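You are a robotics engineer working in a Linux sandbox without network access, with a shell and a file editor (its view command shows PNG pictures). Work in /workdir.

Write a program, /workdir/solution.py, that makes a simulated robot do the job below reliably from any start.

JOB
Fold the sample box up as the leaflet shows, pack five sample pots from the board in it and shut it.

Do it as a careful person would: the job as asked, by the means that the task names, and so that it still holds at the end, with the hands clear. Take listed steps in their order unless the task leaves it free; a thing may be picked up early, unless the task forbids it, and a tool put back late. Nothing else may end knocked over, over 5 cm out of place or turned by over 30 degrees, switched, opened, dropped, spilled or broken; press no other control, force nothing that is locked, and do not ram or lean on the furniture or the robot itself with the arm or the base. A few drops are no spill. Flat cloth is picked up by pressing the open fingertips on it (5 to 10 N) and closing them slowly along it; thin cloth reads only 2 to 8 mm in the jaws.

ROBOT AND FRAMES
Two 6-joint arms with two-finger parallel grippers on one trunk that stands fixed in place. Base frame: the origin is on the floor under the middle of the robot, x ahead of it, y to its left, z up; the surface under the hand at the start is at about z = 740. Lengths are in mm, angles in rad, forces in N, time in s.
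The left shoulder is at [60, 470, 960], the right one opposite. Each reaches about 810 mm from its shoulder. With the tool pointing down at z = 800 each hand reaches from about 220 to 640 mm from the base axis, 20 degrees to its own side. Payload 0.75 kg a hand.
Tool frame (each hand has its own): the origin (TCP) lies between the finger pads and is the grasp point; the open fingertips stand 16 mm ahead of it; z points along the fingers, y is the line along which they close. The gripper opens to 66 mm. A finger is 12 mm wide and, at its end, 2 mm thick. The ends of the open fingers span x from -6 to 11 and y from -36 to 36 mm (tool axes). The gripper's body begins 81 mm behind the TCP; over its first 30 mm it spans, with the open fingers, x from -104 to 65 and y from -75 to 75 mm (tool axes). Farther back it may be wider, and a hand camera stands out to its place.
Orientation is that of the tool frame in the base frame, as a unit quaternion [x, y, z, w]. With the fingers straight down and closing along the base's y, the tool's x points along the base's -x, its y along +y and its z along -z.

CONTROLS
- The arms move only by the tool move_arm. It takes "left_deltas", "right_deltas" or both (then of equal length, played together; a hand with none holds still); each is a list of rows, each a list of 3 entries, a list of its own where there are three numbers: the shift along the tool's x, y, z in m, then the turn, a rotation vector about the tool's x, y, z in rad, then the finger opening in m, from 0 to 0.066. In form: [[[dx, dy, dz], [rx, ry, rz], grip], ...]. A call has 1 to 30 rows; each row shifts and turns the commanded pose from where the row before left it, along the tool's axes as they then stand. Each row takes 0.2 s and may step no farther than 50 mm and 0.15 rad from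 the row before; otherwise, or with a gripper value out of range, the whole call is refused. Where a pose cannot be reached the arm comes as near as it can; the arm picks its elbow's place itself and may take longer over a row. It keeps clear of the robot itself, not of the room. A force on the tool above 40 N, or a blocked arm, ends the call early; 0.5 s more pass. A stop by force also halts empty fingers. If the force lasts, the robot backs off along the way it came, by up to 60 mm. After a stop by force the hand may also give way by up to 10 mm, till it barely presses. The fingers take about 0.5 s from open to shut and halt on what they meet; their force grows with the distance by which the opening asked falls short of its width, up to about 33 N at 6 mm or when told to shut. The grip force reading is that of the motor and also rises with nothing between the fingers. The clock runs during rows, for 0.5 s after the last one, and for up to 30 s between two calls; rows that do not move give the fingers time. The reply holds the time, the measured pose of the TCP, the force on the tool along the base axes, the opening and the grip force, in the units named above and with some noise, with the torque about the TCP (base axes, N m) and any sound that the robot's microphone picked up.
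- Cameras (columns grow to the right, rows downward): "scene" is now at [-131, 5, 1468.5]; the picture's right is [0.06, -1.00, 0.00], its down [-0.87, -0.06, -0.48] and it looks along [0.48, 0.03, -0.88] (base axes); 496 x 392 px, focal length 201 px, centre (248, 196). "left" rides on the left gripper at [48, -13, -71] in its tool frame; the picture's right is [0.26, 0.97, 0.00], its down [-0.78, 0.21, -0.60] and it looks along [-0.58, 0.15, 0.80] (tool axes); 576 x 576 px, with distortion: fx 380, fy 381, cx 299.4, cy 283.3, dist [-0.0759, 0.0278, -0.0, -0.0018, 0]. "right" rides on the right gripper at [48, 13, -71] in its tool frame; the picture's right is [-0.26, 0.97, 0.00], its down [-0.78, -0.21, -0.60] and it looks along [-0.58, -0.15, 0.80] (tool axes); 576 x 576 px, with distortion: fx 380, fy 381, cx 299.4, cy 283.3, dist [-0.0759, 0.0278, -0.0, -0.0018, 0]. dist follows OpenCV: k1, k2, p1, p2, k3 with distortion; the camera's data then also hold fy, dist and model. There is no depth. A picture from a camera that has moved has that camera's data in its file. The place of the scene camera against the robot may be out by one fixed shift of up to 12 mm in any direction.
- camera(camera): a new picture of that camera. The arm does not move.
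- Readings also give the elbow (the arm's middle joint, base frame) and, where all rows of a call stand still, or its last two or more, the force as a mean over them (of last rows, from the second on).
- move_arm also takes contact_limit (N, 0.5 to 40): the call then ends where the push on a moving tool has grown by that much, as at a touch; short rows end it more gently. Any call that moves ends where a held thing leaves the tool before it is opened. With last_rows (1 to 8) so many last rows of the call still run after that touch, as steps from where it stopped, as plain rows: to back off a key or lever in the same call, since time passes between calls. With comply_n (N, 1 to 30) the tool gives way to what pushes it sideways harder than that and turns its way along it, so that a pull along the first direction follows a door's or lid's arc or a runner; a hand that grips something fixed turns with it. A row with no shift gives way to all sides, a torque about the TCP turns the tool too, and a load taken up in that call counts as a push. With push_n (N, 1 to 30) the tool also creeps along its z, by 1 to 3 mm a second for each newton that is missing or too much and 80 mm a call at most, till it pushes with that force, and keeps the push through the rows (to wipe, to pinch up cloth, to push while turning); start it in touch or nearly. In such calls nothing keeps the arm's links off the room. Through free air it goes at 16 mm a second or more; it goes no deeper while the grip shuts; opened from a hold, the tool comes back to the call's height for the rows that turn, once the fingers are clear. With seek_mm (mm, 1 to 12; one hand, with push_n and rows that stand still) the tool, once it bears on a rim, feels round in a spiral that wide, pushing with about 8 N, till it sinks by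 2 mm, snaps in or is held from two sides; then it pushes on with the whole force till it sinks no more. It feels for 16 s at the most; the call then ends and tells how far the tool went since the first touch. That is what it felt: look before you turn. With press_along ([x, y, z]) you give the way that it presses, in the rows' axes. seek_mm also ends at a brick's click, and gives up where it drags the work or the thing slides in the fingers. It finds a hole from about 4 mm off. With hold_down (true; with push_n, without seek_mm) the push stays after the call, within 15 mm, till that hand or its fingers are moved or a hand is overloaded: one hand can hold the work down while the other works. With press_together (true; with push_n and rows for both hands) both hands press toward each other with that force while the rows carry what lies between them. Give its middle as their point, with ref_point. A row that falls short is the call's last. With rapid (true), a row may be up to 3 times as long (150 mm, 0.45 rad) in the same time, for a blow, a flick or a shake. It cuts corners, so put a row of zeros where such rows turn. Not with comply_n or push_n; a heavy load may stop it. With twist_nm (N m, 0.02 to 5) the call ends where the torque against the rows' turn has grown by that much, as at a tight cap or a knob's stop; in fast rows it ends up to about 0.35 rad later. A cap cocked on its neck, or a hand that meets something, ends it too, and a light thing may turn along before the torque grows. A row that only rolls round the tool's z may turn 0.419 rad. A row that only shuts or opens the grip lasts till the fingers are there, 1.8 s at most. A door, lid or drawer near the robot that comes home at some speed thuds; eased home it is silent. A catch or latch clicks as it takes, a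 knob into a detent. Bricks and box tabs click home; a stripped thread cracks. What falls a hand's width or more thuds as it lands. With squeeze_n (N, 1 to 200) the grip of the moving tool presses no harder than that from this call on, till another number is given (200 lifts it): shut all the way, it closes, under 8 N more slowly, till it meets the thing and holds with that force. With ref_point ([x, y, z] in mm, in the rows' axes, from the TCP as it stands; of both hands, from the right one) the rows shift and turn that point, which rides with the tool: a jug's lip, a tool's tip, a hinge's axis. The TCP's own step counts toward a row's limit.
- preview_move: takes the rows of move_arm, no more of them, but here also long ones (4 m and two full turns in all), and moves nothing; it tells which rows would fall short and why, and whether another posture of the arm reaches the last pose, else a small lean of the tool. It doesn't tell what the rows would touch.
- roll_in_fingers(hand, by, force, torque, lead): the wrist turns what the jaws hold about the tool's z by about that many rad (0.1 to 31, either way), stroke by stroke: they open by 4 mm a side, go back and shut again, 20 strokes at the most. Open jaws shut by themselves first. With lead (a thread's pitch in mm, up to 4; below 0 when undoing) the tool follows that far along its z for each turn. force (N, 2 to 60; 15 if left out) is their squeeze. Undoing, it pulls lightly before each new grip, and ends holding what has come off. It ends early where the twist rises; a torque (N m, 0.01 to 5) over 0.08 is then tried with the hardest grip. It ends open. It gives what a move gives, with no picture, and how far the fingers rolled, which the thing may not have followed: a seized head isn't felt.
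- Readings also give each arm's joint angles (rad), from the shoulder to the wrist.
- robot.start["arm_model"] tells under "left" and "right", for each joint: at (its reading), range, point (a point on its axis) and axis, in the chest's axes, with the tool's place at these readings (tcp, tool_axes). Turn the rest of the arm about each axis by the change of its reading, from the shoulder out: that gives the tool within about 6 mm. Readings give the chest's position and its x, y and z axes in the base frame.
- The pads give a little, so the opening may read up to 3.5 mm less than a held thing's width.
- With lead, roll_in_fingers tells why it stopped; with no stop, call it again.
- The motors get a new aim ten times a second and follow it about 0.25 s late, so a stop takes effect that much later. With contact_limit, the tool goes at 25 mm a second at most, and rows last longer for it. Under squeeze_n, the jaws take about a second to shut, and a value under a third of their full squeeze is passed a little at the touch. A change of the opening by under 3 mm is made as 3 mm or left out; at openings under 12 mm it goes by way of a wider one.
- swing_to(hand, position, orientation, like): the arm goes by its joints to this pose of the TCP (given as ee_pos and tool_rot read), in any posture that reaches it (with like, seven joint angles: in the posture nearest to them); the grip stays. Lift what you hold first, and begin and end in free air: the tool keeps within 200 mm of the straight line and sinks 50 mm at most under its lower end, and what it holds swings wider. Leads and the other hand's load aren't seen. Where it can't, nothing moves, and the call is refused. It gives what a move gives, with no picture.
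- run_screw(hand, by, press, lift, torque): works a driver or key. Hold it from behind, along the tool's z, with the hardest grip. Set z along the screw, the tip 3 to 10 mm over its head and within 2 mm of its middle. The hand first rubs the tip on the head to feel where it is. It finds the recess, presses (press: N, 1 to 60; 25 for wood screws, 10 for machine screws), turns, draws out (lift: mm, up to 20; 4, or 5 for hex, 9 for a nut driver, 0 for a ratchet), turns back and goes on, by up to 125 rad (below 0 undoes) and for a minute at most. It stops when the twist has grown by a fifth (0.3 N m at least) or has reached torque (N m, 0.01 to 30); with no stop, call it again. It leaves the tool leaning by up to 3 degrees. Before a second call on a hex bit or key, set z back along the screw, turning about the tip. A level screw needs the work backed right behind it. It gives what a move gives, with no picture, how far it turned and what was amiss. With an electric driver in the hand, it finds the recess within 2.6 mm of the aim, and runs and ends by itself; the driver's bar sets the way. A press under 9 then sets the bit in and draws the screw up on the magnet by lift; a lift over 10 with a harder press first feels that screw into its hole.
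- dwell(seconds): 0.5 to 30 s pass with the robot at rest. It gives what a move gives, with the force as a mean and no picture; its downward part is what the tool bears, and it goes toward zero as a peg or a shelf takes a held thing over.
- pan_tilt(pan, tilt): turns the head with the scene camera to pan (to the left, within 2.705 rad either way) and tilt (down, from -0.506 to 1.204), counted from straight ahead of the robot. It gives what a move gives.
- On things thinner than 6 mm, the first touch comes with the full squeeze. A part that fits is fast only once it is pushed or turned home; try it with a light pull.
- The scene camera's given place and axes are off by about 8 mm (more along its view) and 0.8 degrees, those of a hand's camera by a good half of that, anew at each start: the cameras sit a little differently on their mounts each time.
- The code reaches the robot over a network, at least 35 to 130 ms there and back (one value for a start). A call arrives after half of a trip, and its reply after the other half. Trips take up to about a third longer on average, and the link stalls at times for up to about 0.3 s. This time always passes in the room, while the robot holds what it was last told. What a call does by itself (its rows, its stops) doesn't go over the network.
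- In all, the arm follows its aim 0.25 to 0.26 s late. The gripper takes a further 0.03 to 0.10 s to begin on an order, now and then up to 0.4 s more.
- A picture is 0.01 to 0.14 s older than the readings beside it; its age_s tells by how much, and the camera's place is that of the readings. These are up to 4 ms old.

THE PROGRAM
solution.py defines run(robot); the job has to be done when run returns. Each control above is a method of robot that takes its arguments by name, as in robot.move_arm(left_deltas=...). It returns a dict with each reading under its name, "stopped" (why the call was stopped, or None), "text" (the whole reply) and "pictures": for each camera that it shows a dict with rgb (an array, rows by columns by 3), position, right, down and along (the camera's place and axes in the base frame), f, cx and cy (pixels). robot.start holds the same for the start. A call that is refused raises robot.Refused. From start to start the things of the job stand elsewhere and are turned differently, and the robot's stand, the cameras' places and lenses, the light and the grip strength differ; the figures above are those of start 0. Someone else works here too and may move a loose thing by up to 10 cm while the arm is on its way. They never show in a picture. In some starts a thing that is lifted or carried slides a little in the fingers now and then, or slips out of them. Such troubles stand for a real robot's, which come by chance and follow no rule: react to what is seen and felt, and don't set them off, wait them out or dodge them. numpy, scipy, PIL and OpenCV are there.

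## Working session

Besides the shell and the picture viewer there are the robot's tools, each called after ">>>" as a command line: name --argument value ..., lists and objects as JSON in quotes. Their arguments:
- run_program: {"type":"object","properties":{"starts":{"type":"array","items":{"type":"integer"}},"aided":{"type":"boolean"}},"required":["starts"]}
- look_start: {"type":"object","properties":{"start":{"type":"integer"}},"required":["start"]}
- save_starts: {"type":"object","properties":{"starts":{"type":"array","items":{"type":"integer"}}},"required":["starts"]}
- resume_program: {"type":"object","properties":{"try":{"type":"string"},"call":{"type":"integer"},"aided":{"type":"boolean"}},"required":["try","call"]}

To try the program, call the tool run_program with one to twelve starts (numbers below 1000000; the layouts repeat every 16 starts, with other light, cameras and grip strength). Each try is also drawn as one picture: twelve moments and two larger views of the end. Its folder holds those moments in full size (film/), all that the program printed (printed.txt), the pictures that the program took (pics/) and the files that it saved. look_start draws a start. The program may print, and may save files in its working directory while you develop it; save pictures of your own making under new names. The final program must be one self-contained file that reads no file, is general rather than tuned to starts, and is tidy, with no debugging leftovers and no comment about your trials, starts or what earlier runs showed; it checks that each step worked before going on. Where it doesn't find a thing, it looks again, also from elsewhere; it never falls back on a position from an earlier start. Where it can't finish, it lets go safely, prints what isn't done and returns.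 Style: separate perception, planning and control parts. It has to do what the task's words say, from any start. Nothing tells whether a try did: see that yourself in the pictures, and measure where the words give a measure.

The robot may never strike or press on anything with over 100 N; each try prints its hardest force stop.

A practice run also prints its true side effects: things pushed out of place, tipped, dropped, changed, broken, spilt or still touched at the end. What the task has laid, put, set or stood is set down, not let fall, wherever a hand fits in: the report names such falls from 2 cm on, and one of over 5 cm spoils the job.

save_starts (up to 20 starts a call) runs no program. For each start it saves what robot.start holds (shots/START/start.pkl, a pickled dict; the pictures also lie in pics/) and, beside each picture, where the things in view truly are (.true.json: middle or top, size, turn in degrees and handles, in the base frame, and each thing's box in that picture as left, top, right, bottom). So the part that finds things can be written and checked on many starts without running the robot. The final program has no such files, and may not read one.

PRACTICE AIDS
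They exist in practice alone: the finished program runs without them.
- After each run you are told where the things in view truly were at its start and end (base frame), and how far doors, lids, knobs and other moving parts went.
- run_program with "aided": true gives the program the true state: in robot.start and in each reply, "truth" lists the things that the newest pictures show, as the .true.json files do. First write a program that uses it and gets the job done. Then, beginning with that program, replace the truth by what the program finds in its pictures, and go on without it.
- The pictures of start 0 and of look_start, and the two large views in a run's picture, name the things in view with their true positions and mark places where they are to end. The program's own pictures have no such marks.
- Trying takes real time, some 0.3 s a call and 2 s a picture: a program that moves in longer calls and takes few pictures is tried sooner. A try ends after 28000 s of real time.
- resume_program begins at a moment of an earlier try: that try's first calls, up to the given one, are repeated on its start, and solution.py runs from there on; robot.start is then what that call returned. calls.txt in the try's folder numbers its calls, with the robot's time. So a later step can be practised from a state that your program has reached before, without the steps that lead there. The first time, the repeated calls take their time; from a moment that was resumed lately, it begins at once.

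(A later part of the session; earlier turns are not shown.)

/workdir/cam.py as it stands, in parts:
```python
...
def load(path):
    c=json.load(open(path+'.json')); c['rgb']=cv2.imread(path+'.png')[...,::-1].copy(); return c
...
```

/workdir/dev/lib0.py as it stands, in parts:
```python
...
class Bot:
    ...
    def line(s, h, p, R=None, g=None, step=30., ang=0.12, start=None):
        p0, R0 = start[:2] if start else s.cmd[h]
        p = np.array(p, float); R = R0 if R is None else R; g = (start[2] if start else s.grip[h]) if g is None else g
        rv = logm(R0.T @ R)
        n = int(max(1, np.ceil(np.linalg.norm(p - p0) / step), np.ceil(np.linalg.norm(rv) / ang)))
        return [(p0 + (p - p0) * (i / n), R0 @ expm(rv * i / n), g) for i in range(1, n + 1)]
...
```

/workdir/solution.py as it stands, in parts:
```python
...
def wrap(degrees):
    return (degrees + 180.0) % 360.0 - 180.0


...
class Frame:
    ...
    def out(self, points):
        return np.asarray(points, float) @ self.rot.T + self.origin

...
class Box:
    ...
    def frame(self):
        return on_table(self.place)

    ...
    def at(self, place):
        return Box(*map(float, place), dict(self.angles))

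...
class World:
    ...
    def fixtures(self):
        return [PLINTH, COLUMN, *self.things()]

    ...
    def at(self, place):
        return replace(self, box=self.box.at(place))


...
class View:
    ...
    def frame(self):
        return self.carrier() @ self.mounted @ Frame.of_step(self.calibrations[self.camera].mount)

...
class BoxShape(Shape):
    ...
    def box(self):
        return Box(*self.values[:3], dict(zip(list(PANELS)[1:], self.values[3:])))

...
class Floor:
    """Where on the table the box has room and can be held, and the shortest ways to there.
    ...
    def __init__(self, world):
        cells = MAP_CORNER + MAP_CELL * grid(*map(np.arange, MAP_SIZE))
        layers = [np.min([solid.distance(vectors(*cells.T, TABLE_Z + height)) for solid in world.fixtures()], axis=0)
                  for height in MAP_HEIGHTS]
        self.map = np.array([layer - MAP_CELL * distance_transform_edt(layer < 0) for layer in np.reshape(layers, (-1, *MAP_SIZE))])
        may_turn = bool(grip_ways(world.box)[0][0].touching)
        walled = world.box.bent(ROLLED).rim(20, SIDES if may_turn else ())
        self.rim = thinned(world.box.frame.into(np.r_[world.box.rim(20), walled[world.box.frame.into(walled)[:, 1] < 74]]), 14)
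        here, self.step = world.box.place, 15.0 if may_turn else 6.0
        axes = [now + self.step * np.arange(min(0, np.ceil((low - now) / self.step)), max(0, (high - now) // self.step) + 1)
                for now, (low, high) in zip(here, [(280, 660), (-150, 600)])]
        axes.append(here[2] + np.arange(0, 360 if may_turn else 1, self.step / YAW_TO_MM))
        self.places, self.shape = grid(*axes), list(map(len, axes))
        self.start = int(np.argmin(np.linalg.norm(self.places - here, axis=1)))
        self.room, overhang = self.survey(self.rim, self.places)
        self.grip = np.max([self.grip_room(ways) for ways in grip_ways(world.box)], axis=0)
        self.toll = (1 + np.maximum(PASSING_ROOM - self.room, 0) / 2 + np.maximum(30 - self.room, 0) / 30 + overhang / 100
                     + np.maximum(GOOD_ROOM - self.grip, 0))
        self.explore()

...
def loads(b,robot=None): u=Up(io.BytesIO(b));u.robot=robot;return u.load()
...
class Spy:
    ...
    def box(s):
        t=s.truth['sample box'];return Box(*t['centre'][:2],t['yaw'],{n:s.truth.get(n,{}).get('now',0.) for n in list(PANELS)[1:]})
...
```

```bash
cd /workdir && cat > tmp/t8.py <<'E'
import pickle,builtins,time,cv2
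exec(open('/workdir/solution.py').read())
P=builtins.print
m=pickle.load(open('/workdir/runs/116_start91/marks.pkl','rb'))
for name in ('left side','left front ear','right side upright'):
  st,T=loads(m[name][2]);w=st['world']
  P(name,w.box.place,[ (s.frame.origin.round(),np.round(s.half)) for s in w.fixtures()][:4])
  f=Floor(w);ok=np.isfinite(f.lengths)
  for yaw in np.unique(f.places[:,2])[::2]:
    s=f.places[:,2]==yaw
    q=np.minimum(f.room[s],f.grip[s])
    P('  ',round(wrap(yaw)),'ok',ok[s].sum(),'free',(q>=2).sum(),'best',q.max().round(),f.places[s][np.argmax(q),:2].round(),'room>2',(f.room[s]>=2).sum(), 'okrange',*( (f.places[s&ok,:2].min(0).round(),f.places[s&ok,:2].max(0).round()) if (s&ok).any() else ()))
E
python tmp/t8.py
```

```text
left side [354.9 115.5 -83.1] [(array([-67.,   0., 805.]), array([250, 700,  33])), (array([  0.,   0., 400.]), array([ 85,  85, 400])), (array([ 327., -172.,  744.]), array([ 80., 120.,   4.])), (array([537., 518., 872.]), array([210., 149.,   2.]))]
   -83 ok 148 free 148 best 40.0 [475. 100.] room>2 200 okrange [325.  -5.] [655. 205.]
   -73 ok 93 free 93 best 37.0 [520.  85.] room>2 145 okrange [370.  25.] [655. 175.]
   -63 ok 55 free 55 best 24.0 [640. 145.] room>2 101 okrange [475.  40.] [655. 175.]
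   -53 ok 18 free 19 best 13.0 [655. 160.] room>2 73 okrange [535.  40.] [655. 175.]
   -43 ok 13 free 13 best 13.0 [ 655. -140.] room>2 49 okrange [ 550. -140.] [655.  40.]
   -33 ok 24 free 24 best 24.0 [ 655. -140.] room>2 39 okrange [ 565. -140.] [655.  10.]
   -23 ok 31 free 31 best 28.0 [ 640. -140.] room>2 40 okrange [ 595. -140.] [655.  -5.]
   -13 ok 43 free 43 best 28.0 [ 625. -125.] room>2 50 okrange [ 580. -140.] [655.  -5.]
   -3 ok 100 free 100 best 28.0 [ 595. -140.] room>2 112 okrange [ 295. -140.] [655. 595.]
   7 ok 92 free 92 best 24.0 [ 595. -125.] room>2 114 okrange [ 310. -140.] [655. 490.]
   17 ok 74 free 74 best 23.0 [ 595. -125.] room>2 106 okrange [ 325. -140.] [625. 295.]
   27 ok 82 free 82 best 22.0 [370. 130.] room>2 123 okrange [ 340. -140.] [625. 250.]
   37 ok 108 free 108 best 30.0 [385. 115.] room>2 156 okrange [ 355. -140.] [625. 220.]
   47 ok 139 free 139 best 30.0 [460.  85.] room>2 195 okrange [ 355. -125.] [625. 205.]
   57 ok 162 free 162 best 30.0 [385.  70.] room>2 221 okrange [355. -80.] [610. 205.]
   67 ok 153 free 153 best 30.0 [385. 115.] room>2 219 okrange [355. -50.] [610. 190.]
   77 ok 112 free 112 best 30.0 [370. 130.] room>2 188 okrange [340.  10.] [580. 175.]
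   87 ok 65 free 66 best 24.0 [430. 130.] room>2 143 okrange [325.  70.] [550. 205.]
   97 ok 17 free 21 best 17.0 [400. 115.] room>2 87 okrange [385. 100.] [490. 145.]
   107 ok 4 free 11 best 13.0 [295. 265.] room>2 47 okrange [370. 130.] [385. 145.]
   117 ok 0 free 5 best 6.0 [310. 250.] room>2 15 okrange
   127 ok 0 free 2 best 7.0 [325. 220.] room>2 3 okrange
   137 ok 0 free 0 best -6.0 [340. 205.] room>2 3 okrange
   147 ok 0 free 0 best -7.0 [310. 205.] room>2 1 okrange
   157 ok 6 free 6 best 7.0 [310. 250.] room>2 15 okrange [310. 250.] [310. 325.]
   167 ok 40 free 40 best 15.0 [325. 250.] room>2 72 okrange [310. 235.] [325. 595.]
   177 ok 109 free 109 best 30.0 [325. 280.] room>2 170 okrange [295. 235.] [355. 595.]
   -173 ok 99 free 99 best 30.0 [325. 265.] room>2 189 okrange [295. 220.] [385. 595.]
   -163 ok 58 free 58 best 30.0 [340. 250.] room>2 165 okrange [310. 190.] [400. 415.]
   -153 ok 70 free 70 best 30.0 [370. 220.] room>2 174 okrange [310.  55.] [535. 370.]
   -143 ok 104 free 104 best 32.0 [385. 190.] room>2 201 okrange [310.  25.] [580. 340.]
   -133 ok 156 free 156 best 37.0 [400. 160.] room>2 238 okrange [310.  -5.] [610. 310.]
   -123 ok 208 free 208 best 40.0 [415. 115.] room>2 267 okrange [310. -20.] [655. 280.]
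   -113 ok 243 free 243 best 40.0 [415. 100.] room>2 291 okrange [295. -20.] [655. 235.]
   -103 ok 235 free 235 best 40.0 [415. 100.] room>2 285 okrange [295.  -5.] [655. 205.]
   -93 ok 198 free 198 best 40.0 [445. 100.] room>2 253 okrange [310.  -5.] [655. 190.]
left front ear [340.7 138.   85.8] [(array([-67.,   0., 805.]), array([250, 700,  33])), (array([  0.,   0., 400.]), array([ 85,  85, 400])), (array([ 327., -172.,  744.]), array([ 80., 120.,   4.])), (array([537., 518., 872.]), array([210., 149.,   2.]))]
   86 ok 190 free 190 best 32.0 [521. 108.] room>2 206 okrange [326.  18.] [656. 213.]
   96 ok 131 free 131 best 30.0 [401. 153.] room>2 154 okrange [341.  48.] [656. 198.]
   106 ok 69 free 69 best 27.0 [611. 108.] room>2 91 okrange [371.  78.] [656. 183.]
   116 ok 29 free 29 best 24.0 [626. 123.] room>2 39 okrange [506.  93.] [656. 168.]
   126 ok 9 free 9 best 14.0 [641. 138.] room>2 14 okrange [611. 123.] [656. 168.]
   136 ok 1 free 1 best 3.0 [641. 138.] room>2 5 okrange [641. 138.] [641. 138.]
   146 ok 0 free 0 best -12.0 [341. 213.] room>2 1 okrange
   156 ok 9 free 9 best 26.0 [ 656. -147.] room>2 10 okrange [ 641. -147.] [656. -72.]
   166 ok 37 free 37 best 28.0 [ 641. -147.] room>2 53 okrange [ 326. -147.] [656. 363.]
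   176 ok 135 free 135 best 28.0 [ 596. -147.] room>2 163 okrange [ 311. -147.] [656. 588.]
   -174 ok 163 free 163 best 28.0 [ 596. -147.] room>2 193 okrange [ 311. -147.] [656. 588.]
   -164 ok 163 free 163 best 34.0 [341. 243.] room>2 202 okrange [ 311. -147.] [656. 423.]
   -154 ok 175 free 175 best 31.0 [356. 228.] room>2 219 okrange [ 311. -147.] [656. 378.]
   -144 ok 200 free 200 best 37.0 [386. 198.] room>2 249 okrange [ 326. -147.] [656. 348.]
   -134 ok 238 free 238 best 40.0 [431. 153.] room>2 296 okrange [ 311. -147.] [656. 303.]
   -124 ok 277 free 277 best 40.0 [416. 123.] room>2 327 okrange [ 311. -132.] [656. 273.]
   -114 ok 332 free 332 best 40.0 [416.  63.] room>2 359 okrange [ 296. -102.] [656. 243.]
   -104 ok 355 free 355 best 40.0 [416.  78.] room>2 370 okrange [ 281. -147.] [656. 213.]
   -94 ok 300 free 300 best 40.0 [416.  78.] room>2 325 okrange [ 281. -147.] [656. 198.]
   -84 ok 224 free 224 best 40.0 [401. 108.] room>2 258 okrange [ 281. -147.] [656. 198.]
   -74 ok 142 free 142 best 38.0 [521.  93.] room>2 175 okrange [ 281. -147.] [656. 183.]
   -64 ok 80 free 80 best 25.0 [611. 108.] room>2 112 okrange [ 296. -117.] [656. 168.]
   -54 ok 21 free 22 best 13.0 [656. 153.] room>2 73 okrange [566. -12.] [656. 168.]
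   -44 ok 12 free 12 best 14.0 [ 656. -147.] room>2 52 okrange [ 551. -147.] [656.  33.]
   -34 ok 24 free 24 best 23.0 [ 656. -147.] room>2 44 okrange [ 551. -147.] [656.  18.]
   -24 ok 34 free 34 best 28.0 [ 656. -147.] room>2 44 okrange [ 596. -147.] [656.   3.]
   -14 ok 46 free 46 best 28.0 [ 626. -132.] room>2 51 okrange [ 581. -147.] [656. -12.]
   -4 ok 65 free 65 best 28.0 [ 596. -147.] room>2 75 okrange [ 311. -147.] [656. 588.]
   6 ok 143 free 143 best 28.0 [ 596. -147.] room>2 165 okrange [ 311. -147.] [656. 588.]
   16 ok 133 free 133 best 30.0 [356. 153.] room>2 167 okrange [ 326. -147.] [641. 588.]
   26 ok 119 free 119 best 30.0 [371. 138.] room>2 160 okrange [ 341. -147.] [626. 348.]
   36 ok 149 free 149 best 30.0 [386. 123.] room>2 196 okrange [ 356. -147.] [626. 303.]
   46 ok 180 free 180 best 31.0 [461.  78.] room>2 235 okrange [ 356. -132.] [626. 273.]
   56 ok 218 free 218 best 31.0 [491.  78.] room>2 262 okrange [356. -87.] [611. 258.]
   66 ok 243 free 244 best 33.0 [551.  93.] room>2 268 okrange [356. -42.] [656. 243.]
   76 ok 240 free 240 best 32.0 [506.  93.] room>2 251 okrange [341. -12.] [656. 228.]
right side upright [483.8  33.1  45.3] [(array([-67.,   0., 805.]), array([250, 700,  33])), (array([  0.,   0., 400.]), array([ 85,  85, 400])), (array([ 327., -172.,  744.]), array([ 80., 120.,   4.])), (array([537., 518., 872.]), array([210., 149.,   2.]))]
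   45 ok 214 free 214 best 32.0 [469.  93.] room>2 263 okrange [ 319. -132.] [634. 318.]
   55 ok 274 free 274 best 32.0 [514.  48.] room>2 310 okrange [ 304. -102.] [634. 303.]
   65 ok 285 free 286 best 32.0 [544.  78.] room>2 306 okrange [304. -42.] [649. 273.]
   75 ok 261 free 261 best 32.0 [514.  93.] room>2 269 okrange [289. -12.] [649. 243.]
   85 ok 210 free 210 best 31.0 [514. 108.] room>2 221 okrange [289.  33.] [649. 363.]
   95 ok 148 free 148 best 30.0 [559. 108.] room>2 173 okrange [289.  48.] [649. 453.]
   105 ok 78 free 78 best 27.0 [619. 108.] room>2 101 okrange [289.  78.] [649. 333.]
   115 ok 28 free 28 best 25.0 [634. 138.] room>2 38 okrange [304.  93.] [649. 258.]
   125 ok 8 free 12 best 16.0 [649. 153.] room>2 15 okrange [619. 123.] [649. 168.]
   135 ok 0 free 1 best 4.0 [634. 138.] room>2 4 okrange
   145 ok 0 free 0 best 2.0 [319. 213.] room>2 1 okrange
   155 ok 0 free 4 best 15.0 [ 649. -147.] room>2 5 okrange
   165 ok 0 free 71 best 28.0 [ 634. -147.] room>2 79 okrange
   175 ok 0 free 139 best 27.0 [334. 273.] room>2 160 okrange
   -175 ok 0 free 180 best 35.0 [334. 273.] room>2 204 okrange
   -165 ok 0 free 171 best 32.0 [334. 258.] room>2 202 okrange
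   -155 ok 0 free 164 best 34.0 [364. 228.] room>2 201 okrange
   -145 ok 0 free 201 best 33.0 [394. 198.] room>2 245 okrange
   -135 ok 0 free 224 best 40.0 [409. 168.] room>2 274 okrange
   -125 ok 0 free 278 best 40.0 [409. 123.] room>2 318 okrange
   -115 ok 0 free 323 best 40.0 [409.  78.] room>2 344 okrange
   -105 ok 0 free 342 best 40.0 [409.  63.] room>2 355 okrange
   -95 ok 0 free 293 best 40.0 [409.  78.] room>2 310 okrange
   -85 ok 0 free 212 best 40.0 [394. 108.] room>2 246 okrange
   -75 ok 0 free 140 best 40.0 [514.  78.] room>2 170 okrange
   -65 ok 0 free 72 best 26.0 [559.  78.] room>2 100 okrange
   -55 ok 0 free 26 best 17.0 [649. 153.] room>2 70 okrange
   -45 ok 7 free 7 best 12.0 [ 649. -147.] room>2 42 okrange [ 619. -147.] [649. -27.]
   -35 ok 25 free 25 best 21.0 [ 649. -147.] room>2 40 okrange [ 559. -147.] [649.  33.]
   -25 ok 31 free 31 best 28.0 [ 649. -132.] room>2 39 okrange [ 589. -147.] [649.   3.]
   -15 ok 43 free 43 best 28.0 [ 619. -117.] room>2 46 okrange [ 574. -147.] [649. -12.]
   -5 ok 73 free 73 best 27.0 [ 619. -117.] room>2 79 okrange [ 304. -147.] [649. 588.]
   5 ok 152 free 152 best 27.0 [ 604. -147.] room>2 170 okrange [ 304. -147.] [649. 588.]
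   15 ok 177 free 177 best 30.0 [334. 153.] room>2 206 okrange [ 304. -147.] [634. 588.]
   25 ok 149 free 149 best 30.0 [349. 153.] room>2 184 okrange [ 319. -147.] [634. 423.]
   35 ok 184 free 184 best 30.0 [349. 138.] room>2 227 okrange [ 319. -147.] [634. 363.]
```

```bash
cd /workdir && cat tmp/p3.py && cat > tmp/t9.py <<'E'
import pickle,builtins,time,cv2
src=open('/workdir/solution.py').read()
P=builtins.print
m=pickle.load(open('/workdir/runs/116_start91/marks.pkl','rb'))
for label,s in (('cur',src),('wide',src.replace('[(280, 660), (-150, 600)]','[(280, 730), (-230, 600)]'))):
  exec(s)
  st,T=loads(m['right side upright'][2]);w0=st['world']
  rng=np.random.default_rng(0);out=[]
  for k in range(10):
    w=w0.at(w0.box.place+rng.uniform(-7,7,3)*[1,1,0.35])
    f=Floor(w);ok=np.isfinite(f.lengths)
    s_=np.abs(wrap(f.places[:,2]+135))<5
    out.append(int(np.min(f.lengths[s_])) if ok[s_].any() else None)
  P(label,out)
  for yaw in np.unique(f.places[:,2]):
    if -65<wrap(yaw)<-35 or 120<wrap(yaw)<160:
      s=f.places[:,2]==yaw
      q=np.minimum(f.room[s],f.grip[s])
      P('  ',round(wrap(yaw)),'free',(q>=2).sum(),'best',q.max().round(),[tuple(map(int,p)) for p in f.places[s][q>=2,:2]][:30])
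E
python tmp/t9.py
```

```text
exec(open('tmp/p1.py').read().split("if __name__")[0])
def simulate(s,verbose=True):
    w=world(s);todo=[list(g) for g in FOLDING+PACKING+CLOSING];out=[];t0=time.time();moved=False
    while todo:
        plans=[(choose(st.ways(w.box),w,AMPLE-5),st) for st in todo[0]]
        ok=[(p,st) for p,st in plans if p and ((p.merit>=GOOD_ROOM and st.name!='pots') or moved)]
        if ok:
            p,st=max(ok,key=lambda e:e[0].merit);w=w.bent(st.result);todo[0].remove(st);moved=False
            out.append(f"{''.join(x[0] for x in st.name.split()).upper()}{p.hand[0]}{p.merit:.0f}")
            if not todo[0]: todo.pop(0)
            continue
        if moved: out.append('STUCK');break
        path=plan_station(w,todo);moved=True
        if path is None: out.append('NOSTATION '+todo[0][0].name);break
        legs=''
        while len(path)>1:
            p,part=plan_slide(w,path)
            if not p: legs+='X';break
            legs+=p.hand[0];w=w.at(part[-1]);path=path[len(part)-1:]
        out.append(f"->({w.box.x:.0f},{w.box.y:.0f},{wrap(w.box.yaw):.0f}){legs}")
    print(s,' '.join(out),f'{time.time()-t0:.0f}s',flush=True)
if __name__=='__main__':
    for s in eval(sys.argv[1]): simulate(s)
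cur [None, None, None, None, 2309, None, None, 2186, None, 2204]
   121 free 21 best 20.0 [(310, 245), (325, 215), (340, 185), (355, 170), (580, 125), (595, 125), (610, 125), (625, 110), (625, 125), (625, 140), (625, 155), (640, 110), (640, 125), (640, 140), (640, 155), (640, 170), (655, 110), (655, 125), (655, 140), (655, 155), (655, 170)]
   126 free 11 best 14.0 [(310, 230), (310, 245), (325, 215), (610, 125), (625, 125), (640, 125), (640, 140), (640, 155), (655, 140), (655, 155), (655, 170)]
   131 free 4 best 4.0 [(325, 215), (640, 125), (640, 140), (655, 155)]
   136 free 2 best 4.0 [(340, 200), (625, 125)]
   141 free 0 best 0.0 []
   146 free 0 best -6.0 []
   151 free 1 best 4.0 [(655, -144)]
   156 free 13 best 25.0 [(310, 245), (310, 260), (310, 275), (310, 290), (310, 305), (310, 320), (640, -144), (640, -129), (655, -144), (655, -129), (655, -114), (655, -99), (655, -84)]
   -64 free 75 best 25.0 [(295, 95), (460, 80), (475, 80), (490, 65), (490, 80), (505, 65), (505, 80), (520, 65), (520, 80), (535, 50), (535, 65), (535, 80), (535, 95), (550, 50), (550, 65), (550, 80), (550, 95), (565, 50), (565, 65), (565, 80), (565, 95), (565, 110), (580, 35), (580, 50), (580, 65), (580, 80), (580, 95), (580, 110), (595, 5), (595, 20)]
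   -59 free 47 best 20.0 [(505, 65), (520, 65), (535, 65), (550, 50), (550, 65), (550, 80), (565, 50), (565, 65), (565, 80), (580, 20), (580, 50), (580, 65), (580, 80), (580, 95), (595, 5), (595, 50), (595, 65), (595, 80), (595, 95), (610, -39), (610, -24), (610, -9), (610, 65), (610, 80), (610, 95), (610, 110), (610, 125), (625, -54), (625, -39), (625, 80)]
   -54 free 25 best 14.0 [(550, 50), (565, 20), (565, 35), (565, 50), (565, 65), (580, 5), (580, 20), (580, 50), (580, 65), (595, -9), (595, 65), (595, 80), (610, -39), (610, 80), (610, 95), (625, 95), (625, 110), (640, 110), (640, 125), (640, 140), (640, 155), (655, -99), (655, 140), (655, 155), (655, 170)]
   -49 free 9 best 10.0 [(550, 35), (550, 50), (565, 50), (625, -54), (640, -69), (655, -144), (655, -129), (655, -84), (655, 155)]
   -44 free 12 best 13.0 [(550, 35), (580, 5), (595, -9), (610, -24), (625, -39), (640, -144), (640, -54), (655, -144), (655, -129), (655, -114), (655, -99), (655, -69)]
   -39 free 22 best 16.0 [(550, 35), (565, 20), (580, 5), (580, 20), (595, -9), (595, 5), (610, -24), (610, -9), (625, -144), (625, -39), (625, -24), (640, -144), (640, -129), (640, -114), (640, -39), (655, -144), (655, -129), (655, -114), (655, -99), (655, -84), (655, -69), (655, -54)]
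wide [1485, 1514, 1520, 1495, 1509, 1518, 1479, 1513, 1505, 1512]
   121 free 31 best 20.0 [(310, 245), (325, 215), (340, 185), (355, 170), (580, 125), (595, 125), (610, 125), (625, 110), (625, 125), (625, 140), (625, 155), (640, 110), (640, 125), (640, 140), (640, 155), (640, 170), (655, 110), (655, 125), (655, 140), (655, 155), (655, 170), (670, 140), (670, 155), (670, 170), (685, 155), (685, 170), (700, 185), (700, 200), (700, 215), (715, -219)]
   126 free 21 best 14.0 [(310, 230), (310, 245), (325, 215), (610, 125), (625, 125), (640, 125), (640, 140), (640, 155), (655, 140), (655, 155), (655, 170), (670, 155), (670, 170), (670, 185), (685, 170), (685, 185), (700, 185), (715, -219), (715, -204), (715, -189), (715, 215)]
   131 free 12 best 10.0 [(325, 215), (640, 125), (640, 140), (655, 155), (670, 170), (700, -219), (700, -204), (715, -219), (715, -204), (715, -189), (715, -174), (715, -159)]
   136 free 15 best 16.0 [(340, 200), (625, 125), (670, -219), (685, -219), (685, -204), (700, -219), (700, -204), (700, -189), (700, -174), (700, -159), (715, -219), (715, -204), (715, -189), (715, -174), (715, -159)]
   141 free 24 best 25.0 [(655, -219), (655, -204), (670, -219), (670, -204), (670, -189), (685, -219), (685, -204), (685, -189), (685, -174), (685, -159), (700, -219), (700, -204), (700, -189), (700, -174), (700, -159), (700, -144), (700, -129), (700, -114), (715, -219), (715, -204), (715, -189), (715, -174), (715, -159), (715, -144)]
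   146 free 34 best 28.0 [(625, -219), (640, -219), (640, -204), (655, -219), (655, -204), (655, -189), (655, -174), (670, -219), (670, -204), (670, -189), (670, -174), (670, -159), (670, -144), (685, -219), (685, -204), (685, -189), (685, -174), (685, -159), (685, -144), (685, -129), (685, -114), (685, -99), (700, -219), (700, -204), (700, -189), (700, -174), (700, -159), (700, -144), (700, -129), (715, -219)]
   151 free 45 best 28.0 [(580, -219), (595, -219), (610, -219), (625, -219), (625, -204), (640, -219), (640, -204), (640, -189), (640, -174), (655, -219), (655, -204), (655, -189), (655, -174), (655, -159), (655, -144), (670, -219), (670, -204), (670, -189), (670, -174), (670, -159), (670, -144), (670, -129), (670, -114), (670, -99), (685, -219), (685, -204), (685, -189), (685, -174), (685, -159), (685, -144)]
   156 free 68 best 30.0 [(310, 245), (310, 260), (310, 275), (310, 290), (310, 305), (310, 320), (565, -219), (580, -219), (580, -204), (595, -219), (595, -204), (610, -219), (610, -204), (610, -189), (625, -219), (625, -204), (625, -189), (625, -174), (625, -159), (640, -219), (640, -204), (640, -189), (640, -174), (640, -159), (640, -144), (640, -129), (655, -219), (655, -204), (655, -189), (655, -174)]
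   -64 free 106 best 25.0 [(295, 95), (460, 80), (475, 80), (490, 65), (490, 80), (505, 65), (505, 80), (520, 65), (520, 80), (535, 50), (535, 65), (535, 80), (535, 95), (550, 50), (550, 65), (550, 80), (550, 95), (565, 50), (565, 65), (565, 80), (565, 95), (565, 110), (580, 35), (580, 50), (580, 65), (580, 80), (580, 95), (580, 110), (595, 5), (595, 20)]
   -59 free 80 best 21.0 [(505, 65), (520, 65), (535, 65), (550, 50), (550, 65), (550, 80), (565, 50), (565, 65), (565, 80), (580, 20), (580, 50), (580, 65), (580, 80), (580, 95), (595, 5), (595, 50), (595, 65), (595, 80), (595, 95), (610, -39), (610, -24), (610, -9), (610, 65), (610, 80), (610, 95), (610, 110), (610, 125), (625, -54), (625, -39), (625, 80)]
   -54 free 64 best 28.0 [(550, 50), (565, 20), (565, 35), (565, 50), (565, 65), (580, 5), (580, 20), (580, 50), (580, 65), (595, -9), (595, 65), (595, 80), (610, -39), (610, 80), (610, 95), (625, 95), (625, 110), (640, -219), (640, -204), (640, 110), (640, 125), (640, 140), (640, 155), (655, -219), (655, -204), (655, -189), (655, -174), (655, -159), (655, -99), (655, 140)]
   -49 free 48 best 26.0 [(550, 35), (550, 50), (565, 50), (625, -219), (625, -54), (640, -219), (640, -204), (640, -189), (640, -174), (640, -69), (655, -219), (655, -204), (655, -189), (655, -174), (655, -159), (655, -144), (655, -129), (655, -84), (655, 155), (670, -219), (670, -204), (670, -189), (670, -174), (670, -159), (670, -144), (670, -129), (670, -114), (670, -99), (670, 170), (685, -219)]
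   -44 free 57 best 26.0 [(550, 35), (580, 5), (595, -9), (610, -219), (610, -24), (625, -219), (625, -204), (625, -189), (625, -174), (625, -39), (640, -219), (640, -204), (640, -189), (640, -174), (640, -159), (640, -144), (640, -54), (655, -219), (655, -204), (655, -189), (655, -174), (655, -159), (655, -144), (655, -129), (655, -114), (655, -99), (655, -69), (670, -219), (670, -204), (670, -189)]
   -39 free 74 best 28.0 [(550, 35), (565, 20), (580, 5), (580, 20), (595, -219), (595, -9), (595, 5), (610, -219), (610, -204), (610, -189), (610, -24), (610, -9), (625, -219), (625, -204), (625, -189), (625, -174), (625, -159), (625, -144), (625, -39), (625, -24), (640, -219), (640, -204), (640, -189), (640, -174), (640, -159), (640, -144), (640, -129), (640, -114), (640, -39), (655, -219)]
```

```bash
cd /workdir && cat tmp/p1.py | head -40; grep -n "TABLE\b\|TABLE =" src/a_base.py | head; sed -n '/^class World/,$p' src/a_base.py
```

```text
import sys,time,pickle,glob,os;sys.path.insert(0,".")
exec("".join(open(f).read() for f in sorted(glob.glob("src/*.py"))+["dev/h.py"]));LOUD=True
np.set_printoptions(precision=1,suppress=True,linewidth=220)
LAY={0:((409,206,-19),(406,-205,165),(708,427,-76)),1:((315,136,-98),(330,-199,145),(676,545,-96)),2:((295,114,-119),(416,-249,178),(566,495,-96)),3:((341,211,-88),(363,-107,33),(662,630,-77)),4:((350,170,-4),(315,-234,143),(640,505,-81)),5:((301,221,27),(315,-125,27),(699,527,-90)),6:((370,232,-65),(452,-57,191),(797,637,-88)),7:((404,277,-96),(434,-72,242),(731,660,-104)),8:((294,197,-63),(433,-136,-59),(639,567,-77)),9:((344,172,-68),(388,-141,200),(719,583,-94)),10:((326,103,-29),(395,-186,-57),(667,433,-78)),11:((327,128,-80),(329,-161,64),(562,531,-85)),12:((336,204,-102),(472,-112,147),(714,558,-84)),13:((304,292,-96),(328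,-103,153),(552,618,-98)),14:((338,290,-123),(374,-125,-82),(632,615,-95)),15:((381,261,-51),(479,-145,147),(760,600,-85))}
def world(s):
    b,bo,lf=LAY[s];F=on_table(bo)
    return World(Box(*b),np.array(bo,float),np.array(lf,float),[F.out([x,y,9]) for x,y in ((-40,-85),(-40,0),(-40,85),(40,43),(40,-43))])
if __name__=='__main__':
  t=time.time();flap_ways('left side');print(time.time()-t)
  for s in LAY:
    w=world(s);t=time.time();o=[]
    for n in ('left side','right side'):
        p=choose(flap_ways(n),w);o.append(p and (p.hand,round(p.merit),p.way.cost))
    print(s,o,round(time.time()-t,2))
156:TABLE = Solid(Frame.flat(510, 200, 0, TABLE_Z), (290, 500, 100))
class World:
    """All that is known of the table: places of box, board and leaflet, feet of loose pots, spots of packed ones."""
    box: Box
    board: np.ndarray
    leaflet: np.ndarray
    pots: list
    packed: list = field(default_factory=list)

    def things(self):
        return [board_solid(self.board), *leaflet_solids(self.leaflet), *map(pot_solid, self.pots)]

    def fixtures(self):
        return [PLINTH, COLUMN, *self.things()]

    def screens(self):
        """The things that may hide a part of the box."""
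        return self.things() + self.contents()

    def contents(self):
        return [pot_solid(self.box.frame.out([x, y, CARD])) for x, y in self.packed]

    def foot(self, x, y):
        """The point on which a pot would stand here: in the box, on the board or on the table."""
        point = np.array([x, y, TABLE_Z])
        return point + Z * (CARD if self.in_box(point) else 2 * BOARD_HALF[2] * (board_solid(self.board).distance(point + Z) < 0))

    def in_box(self, point):
        return bool((np.abs(self.box.frame.into(point)[:2]) < PANELS['base'].outline.max(0)).all())

    def may_stand(self, x, y):
        """Whether a pot outside the box can be here."""
        point = self.foot(x, y) + POT_HEIGHT * Z
        return not self.in_box(point) and all(solid.distance(point) > 0 for solid in [PLINTH, *leaflet_solids(self.leaflet)])

    def without(self, pot):
        return replace(self, pots=[other for other in self.pots if np.linalg.norm(other - pot) > POT_RADIUS])

    def bent(self, angles):
        return replace(self, box=self.box.bent(angles))

    def at(self, place):
        return replace(self, box=self.box.at(place))
```

```bash
cd /workdir && ls shots | head -30 && cat > tmp/t10.py <<'E'
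import pickle,builtins,time,cv2
exec(open('/workdir/solution.py').read())
P=builtins.print
ims=[]
for s in range(16):
    st=pickle.load(open(f'shots/{s}/start.pkl','rb'));p=st['pictures']['scene'];im=p['rgb'].copy()
    def pr(q):
        d=np.array(q,float)-p['position'];z=d@p['along'];return (int(round(p['cx']+p['f']*(d@p['right'])/z)),int(round(p['cy']+p['f']*(d@p['down'])/z)))
    c=[(220,-300,740),(800,-300,740),(800,700,740),(220,700,740)]
    for a,b in zip(c,c[1:]+c[:1]):cv2.line(im,pr(a),pr(b),(255,0,0),1)
    ims.append(im[90:270,20:420])
cv2.imwrite('tmp/a.png',np.vstack([np.hstack(ims[i:i+4]) for i in range(0,16,4)])[...,::-1])
E
python tmp/t10.py
```

```text
0
1
10
11
12
13
14
15
2
3
4
5
6
7
8
9
```

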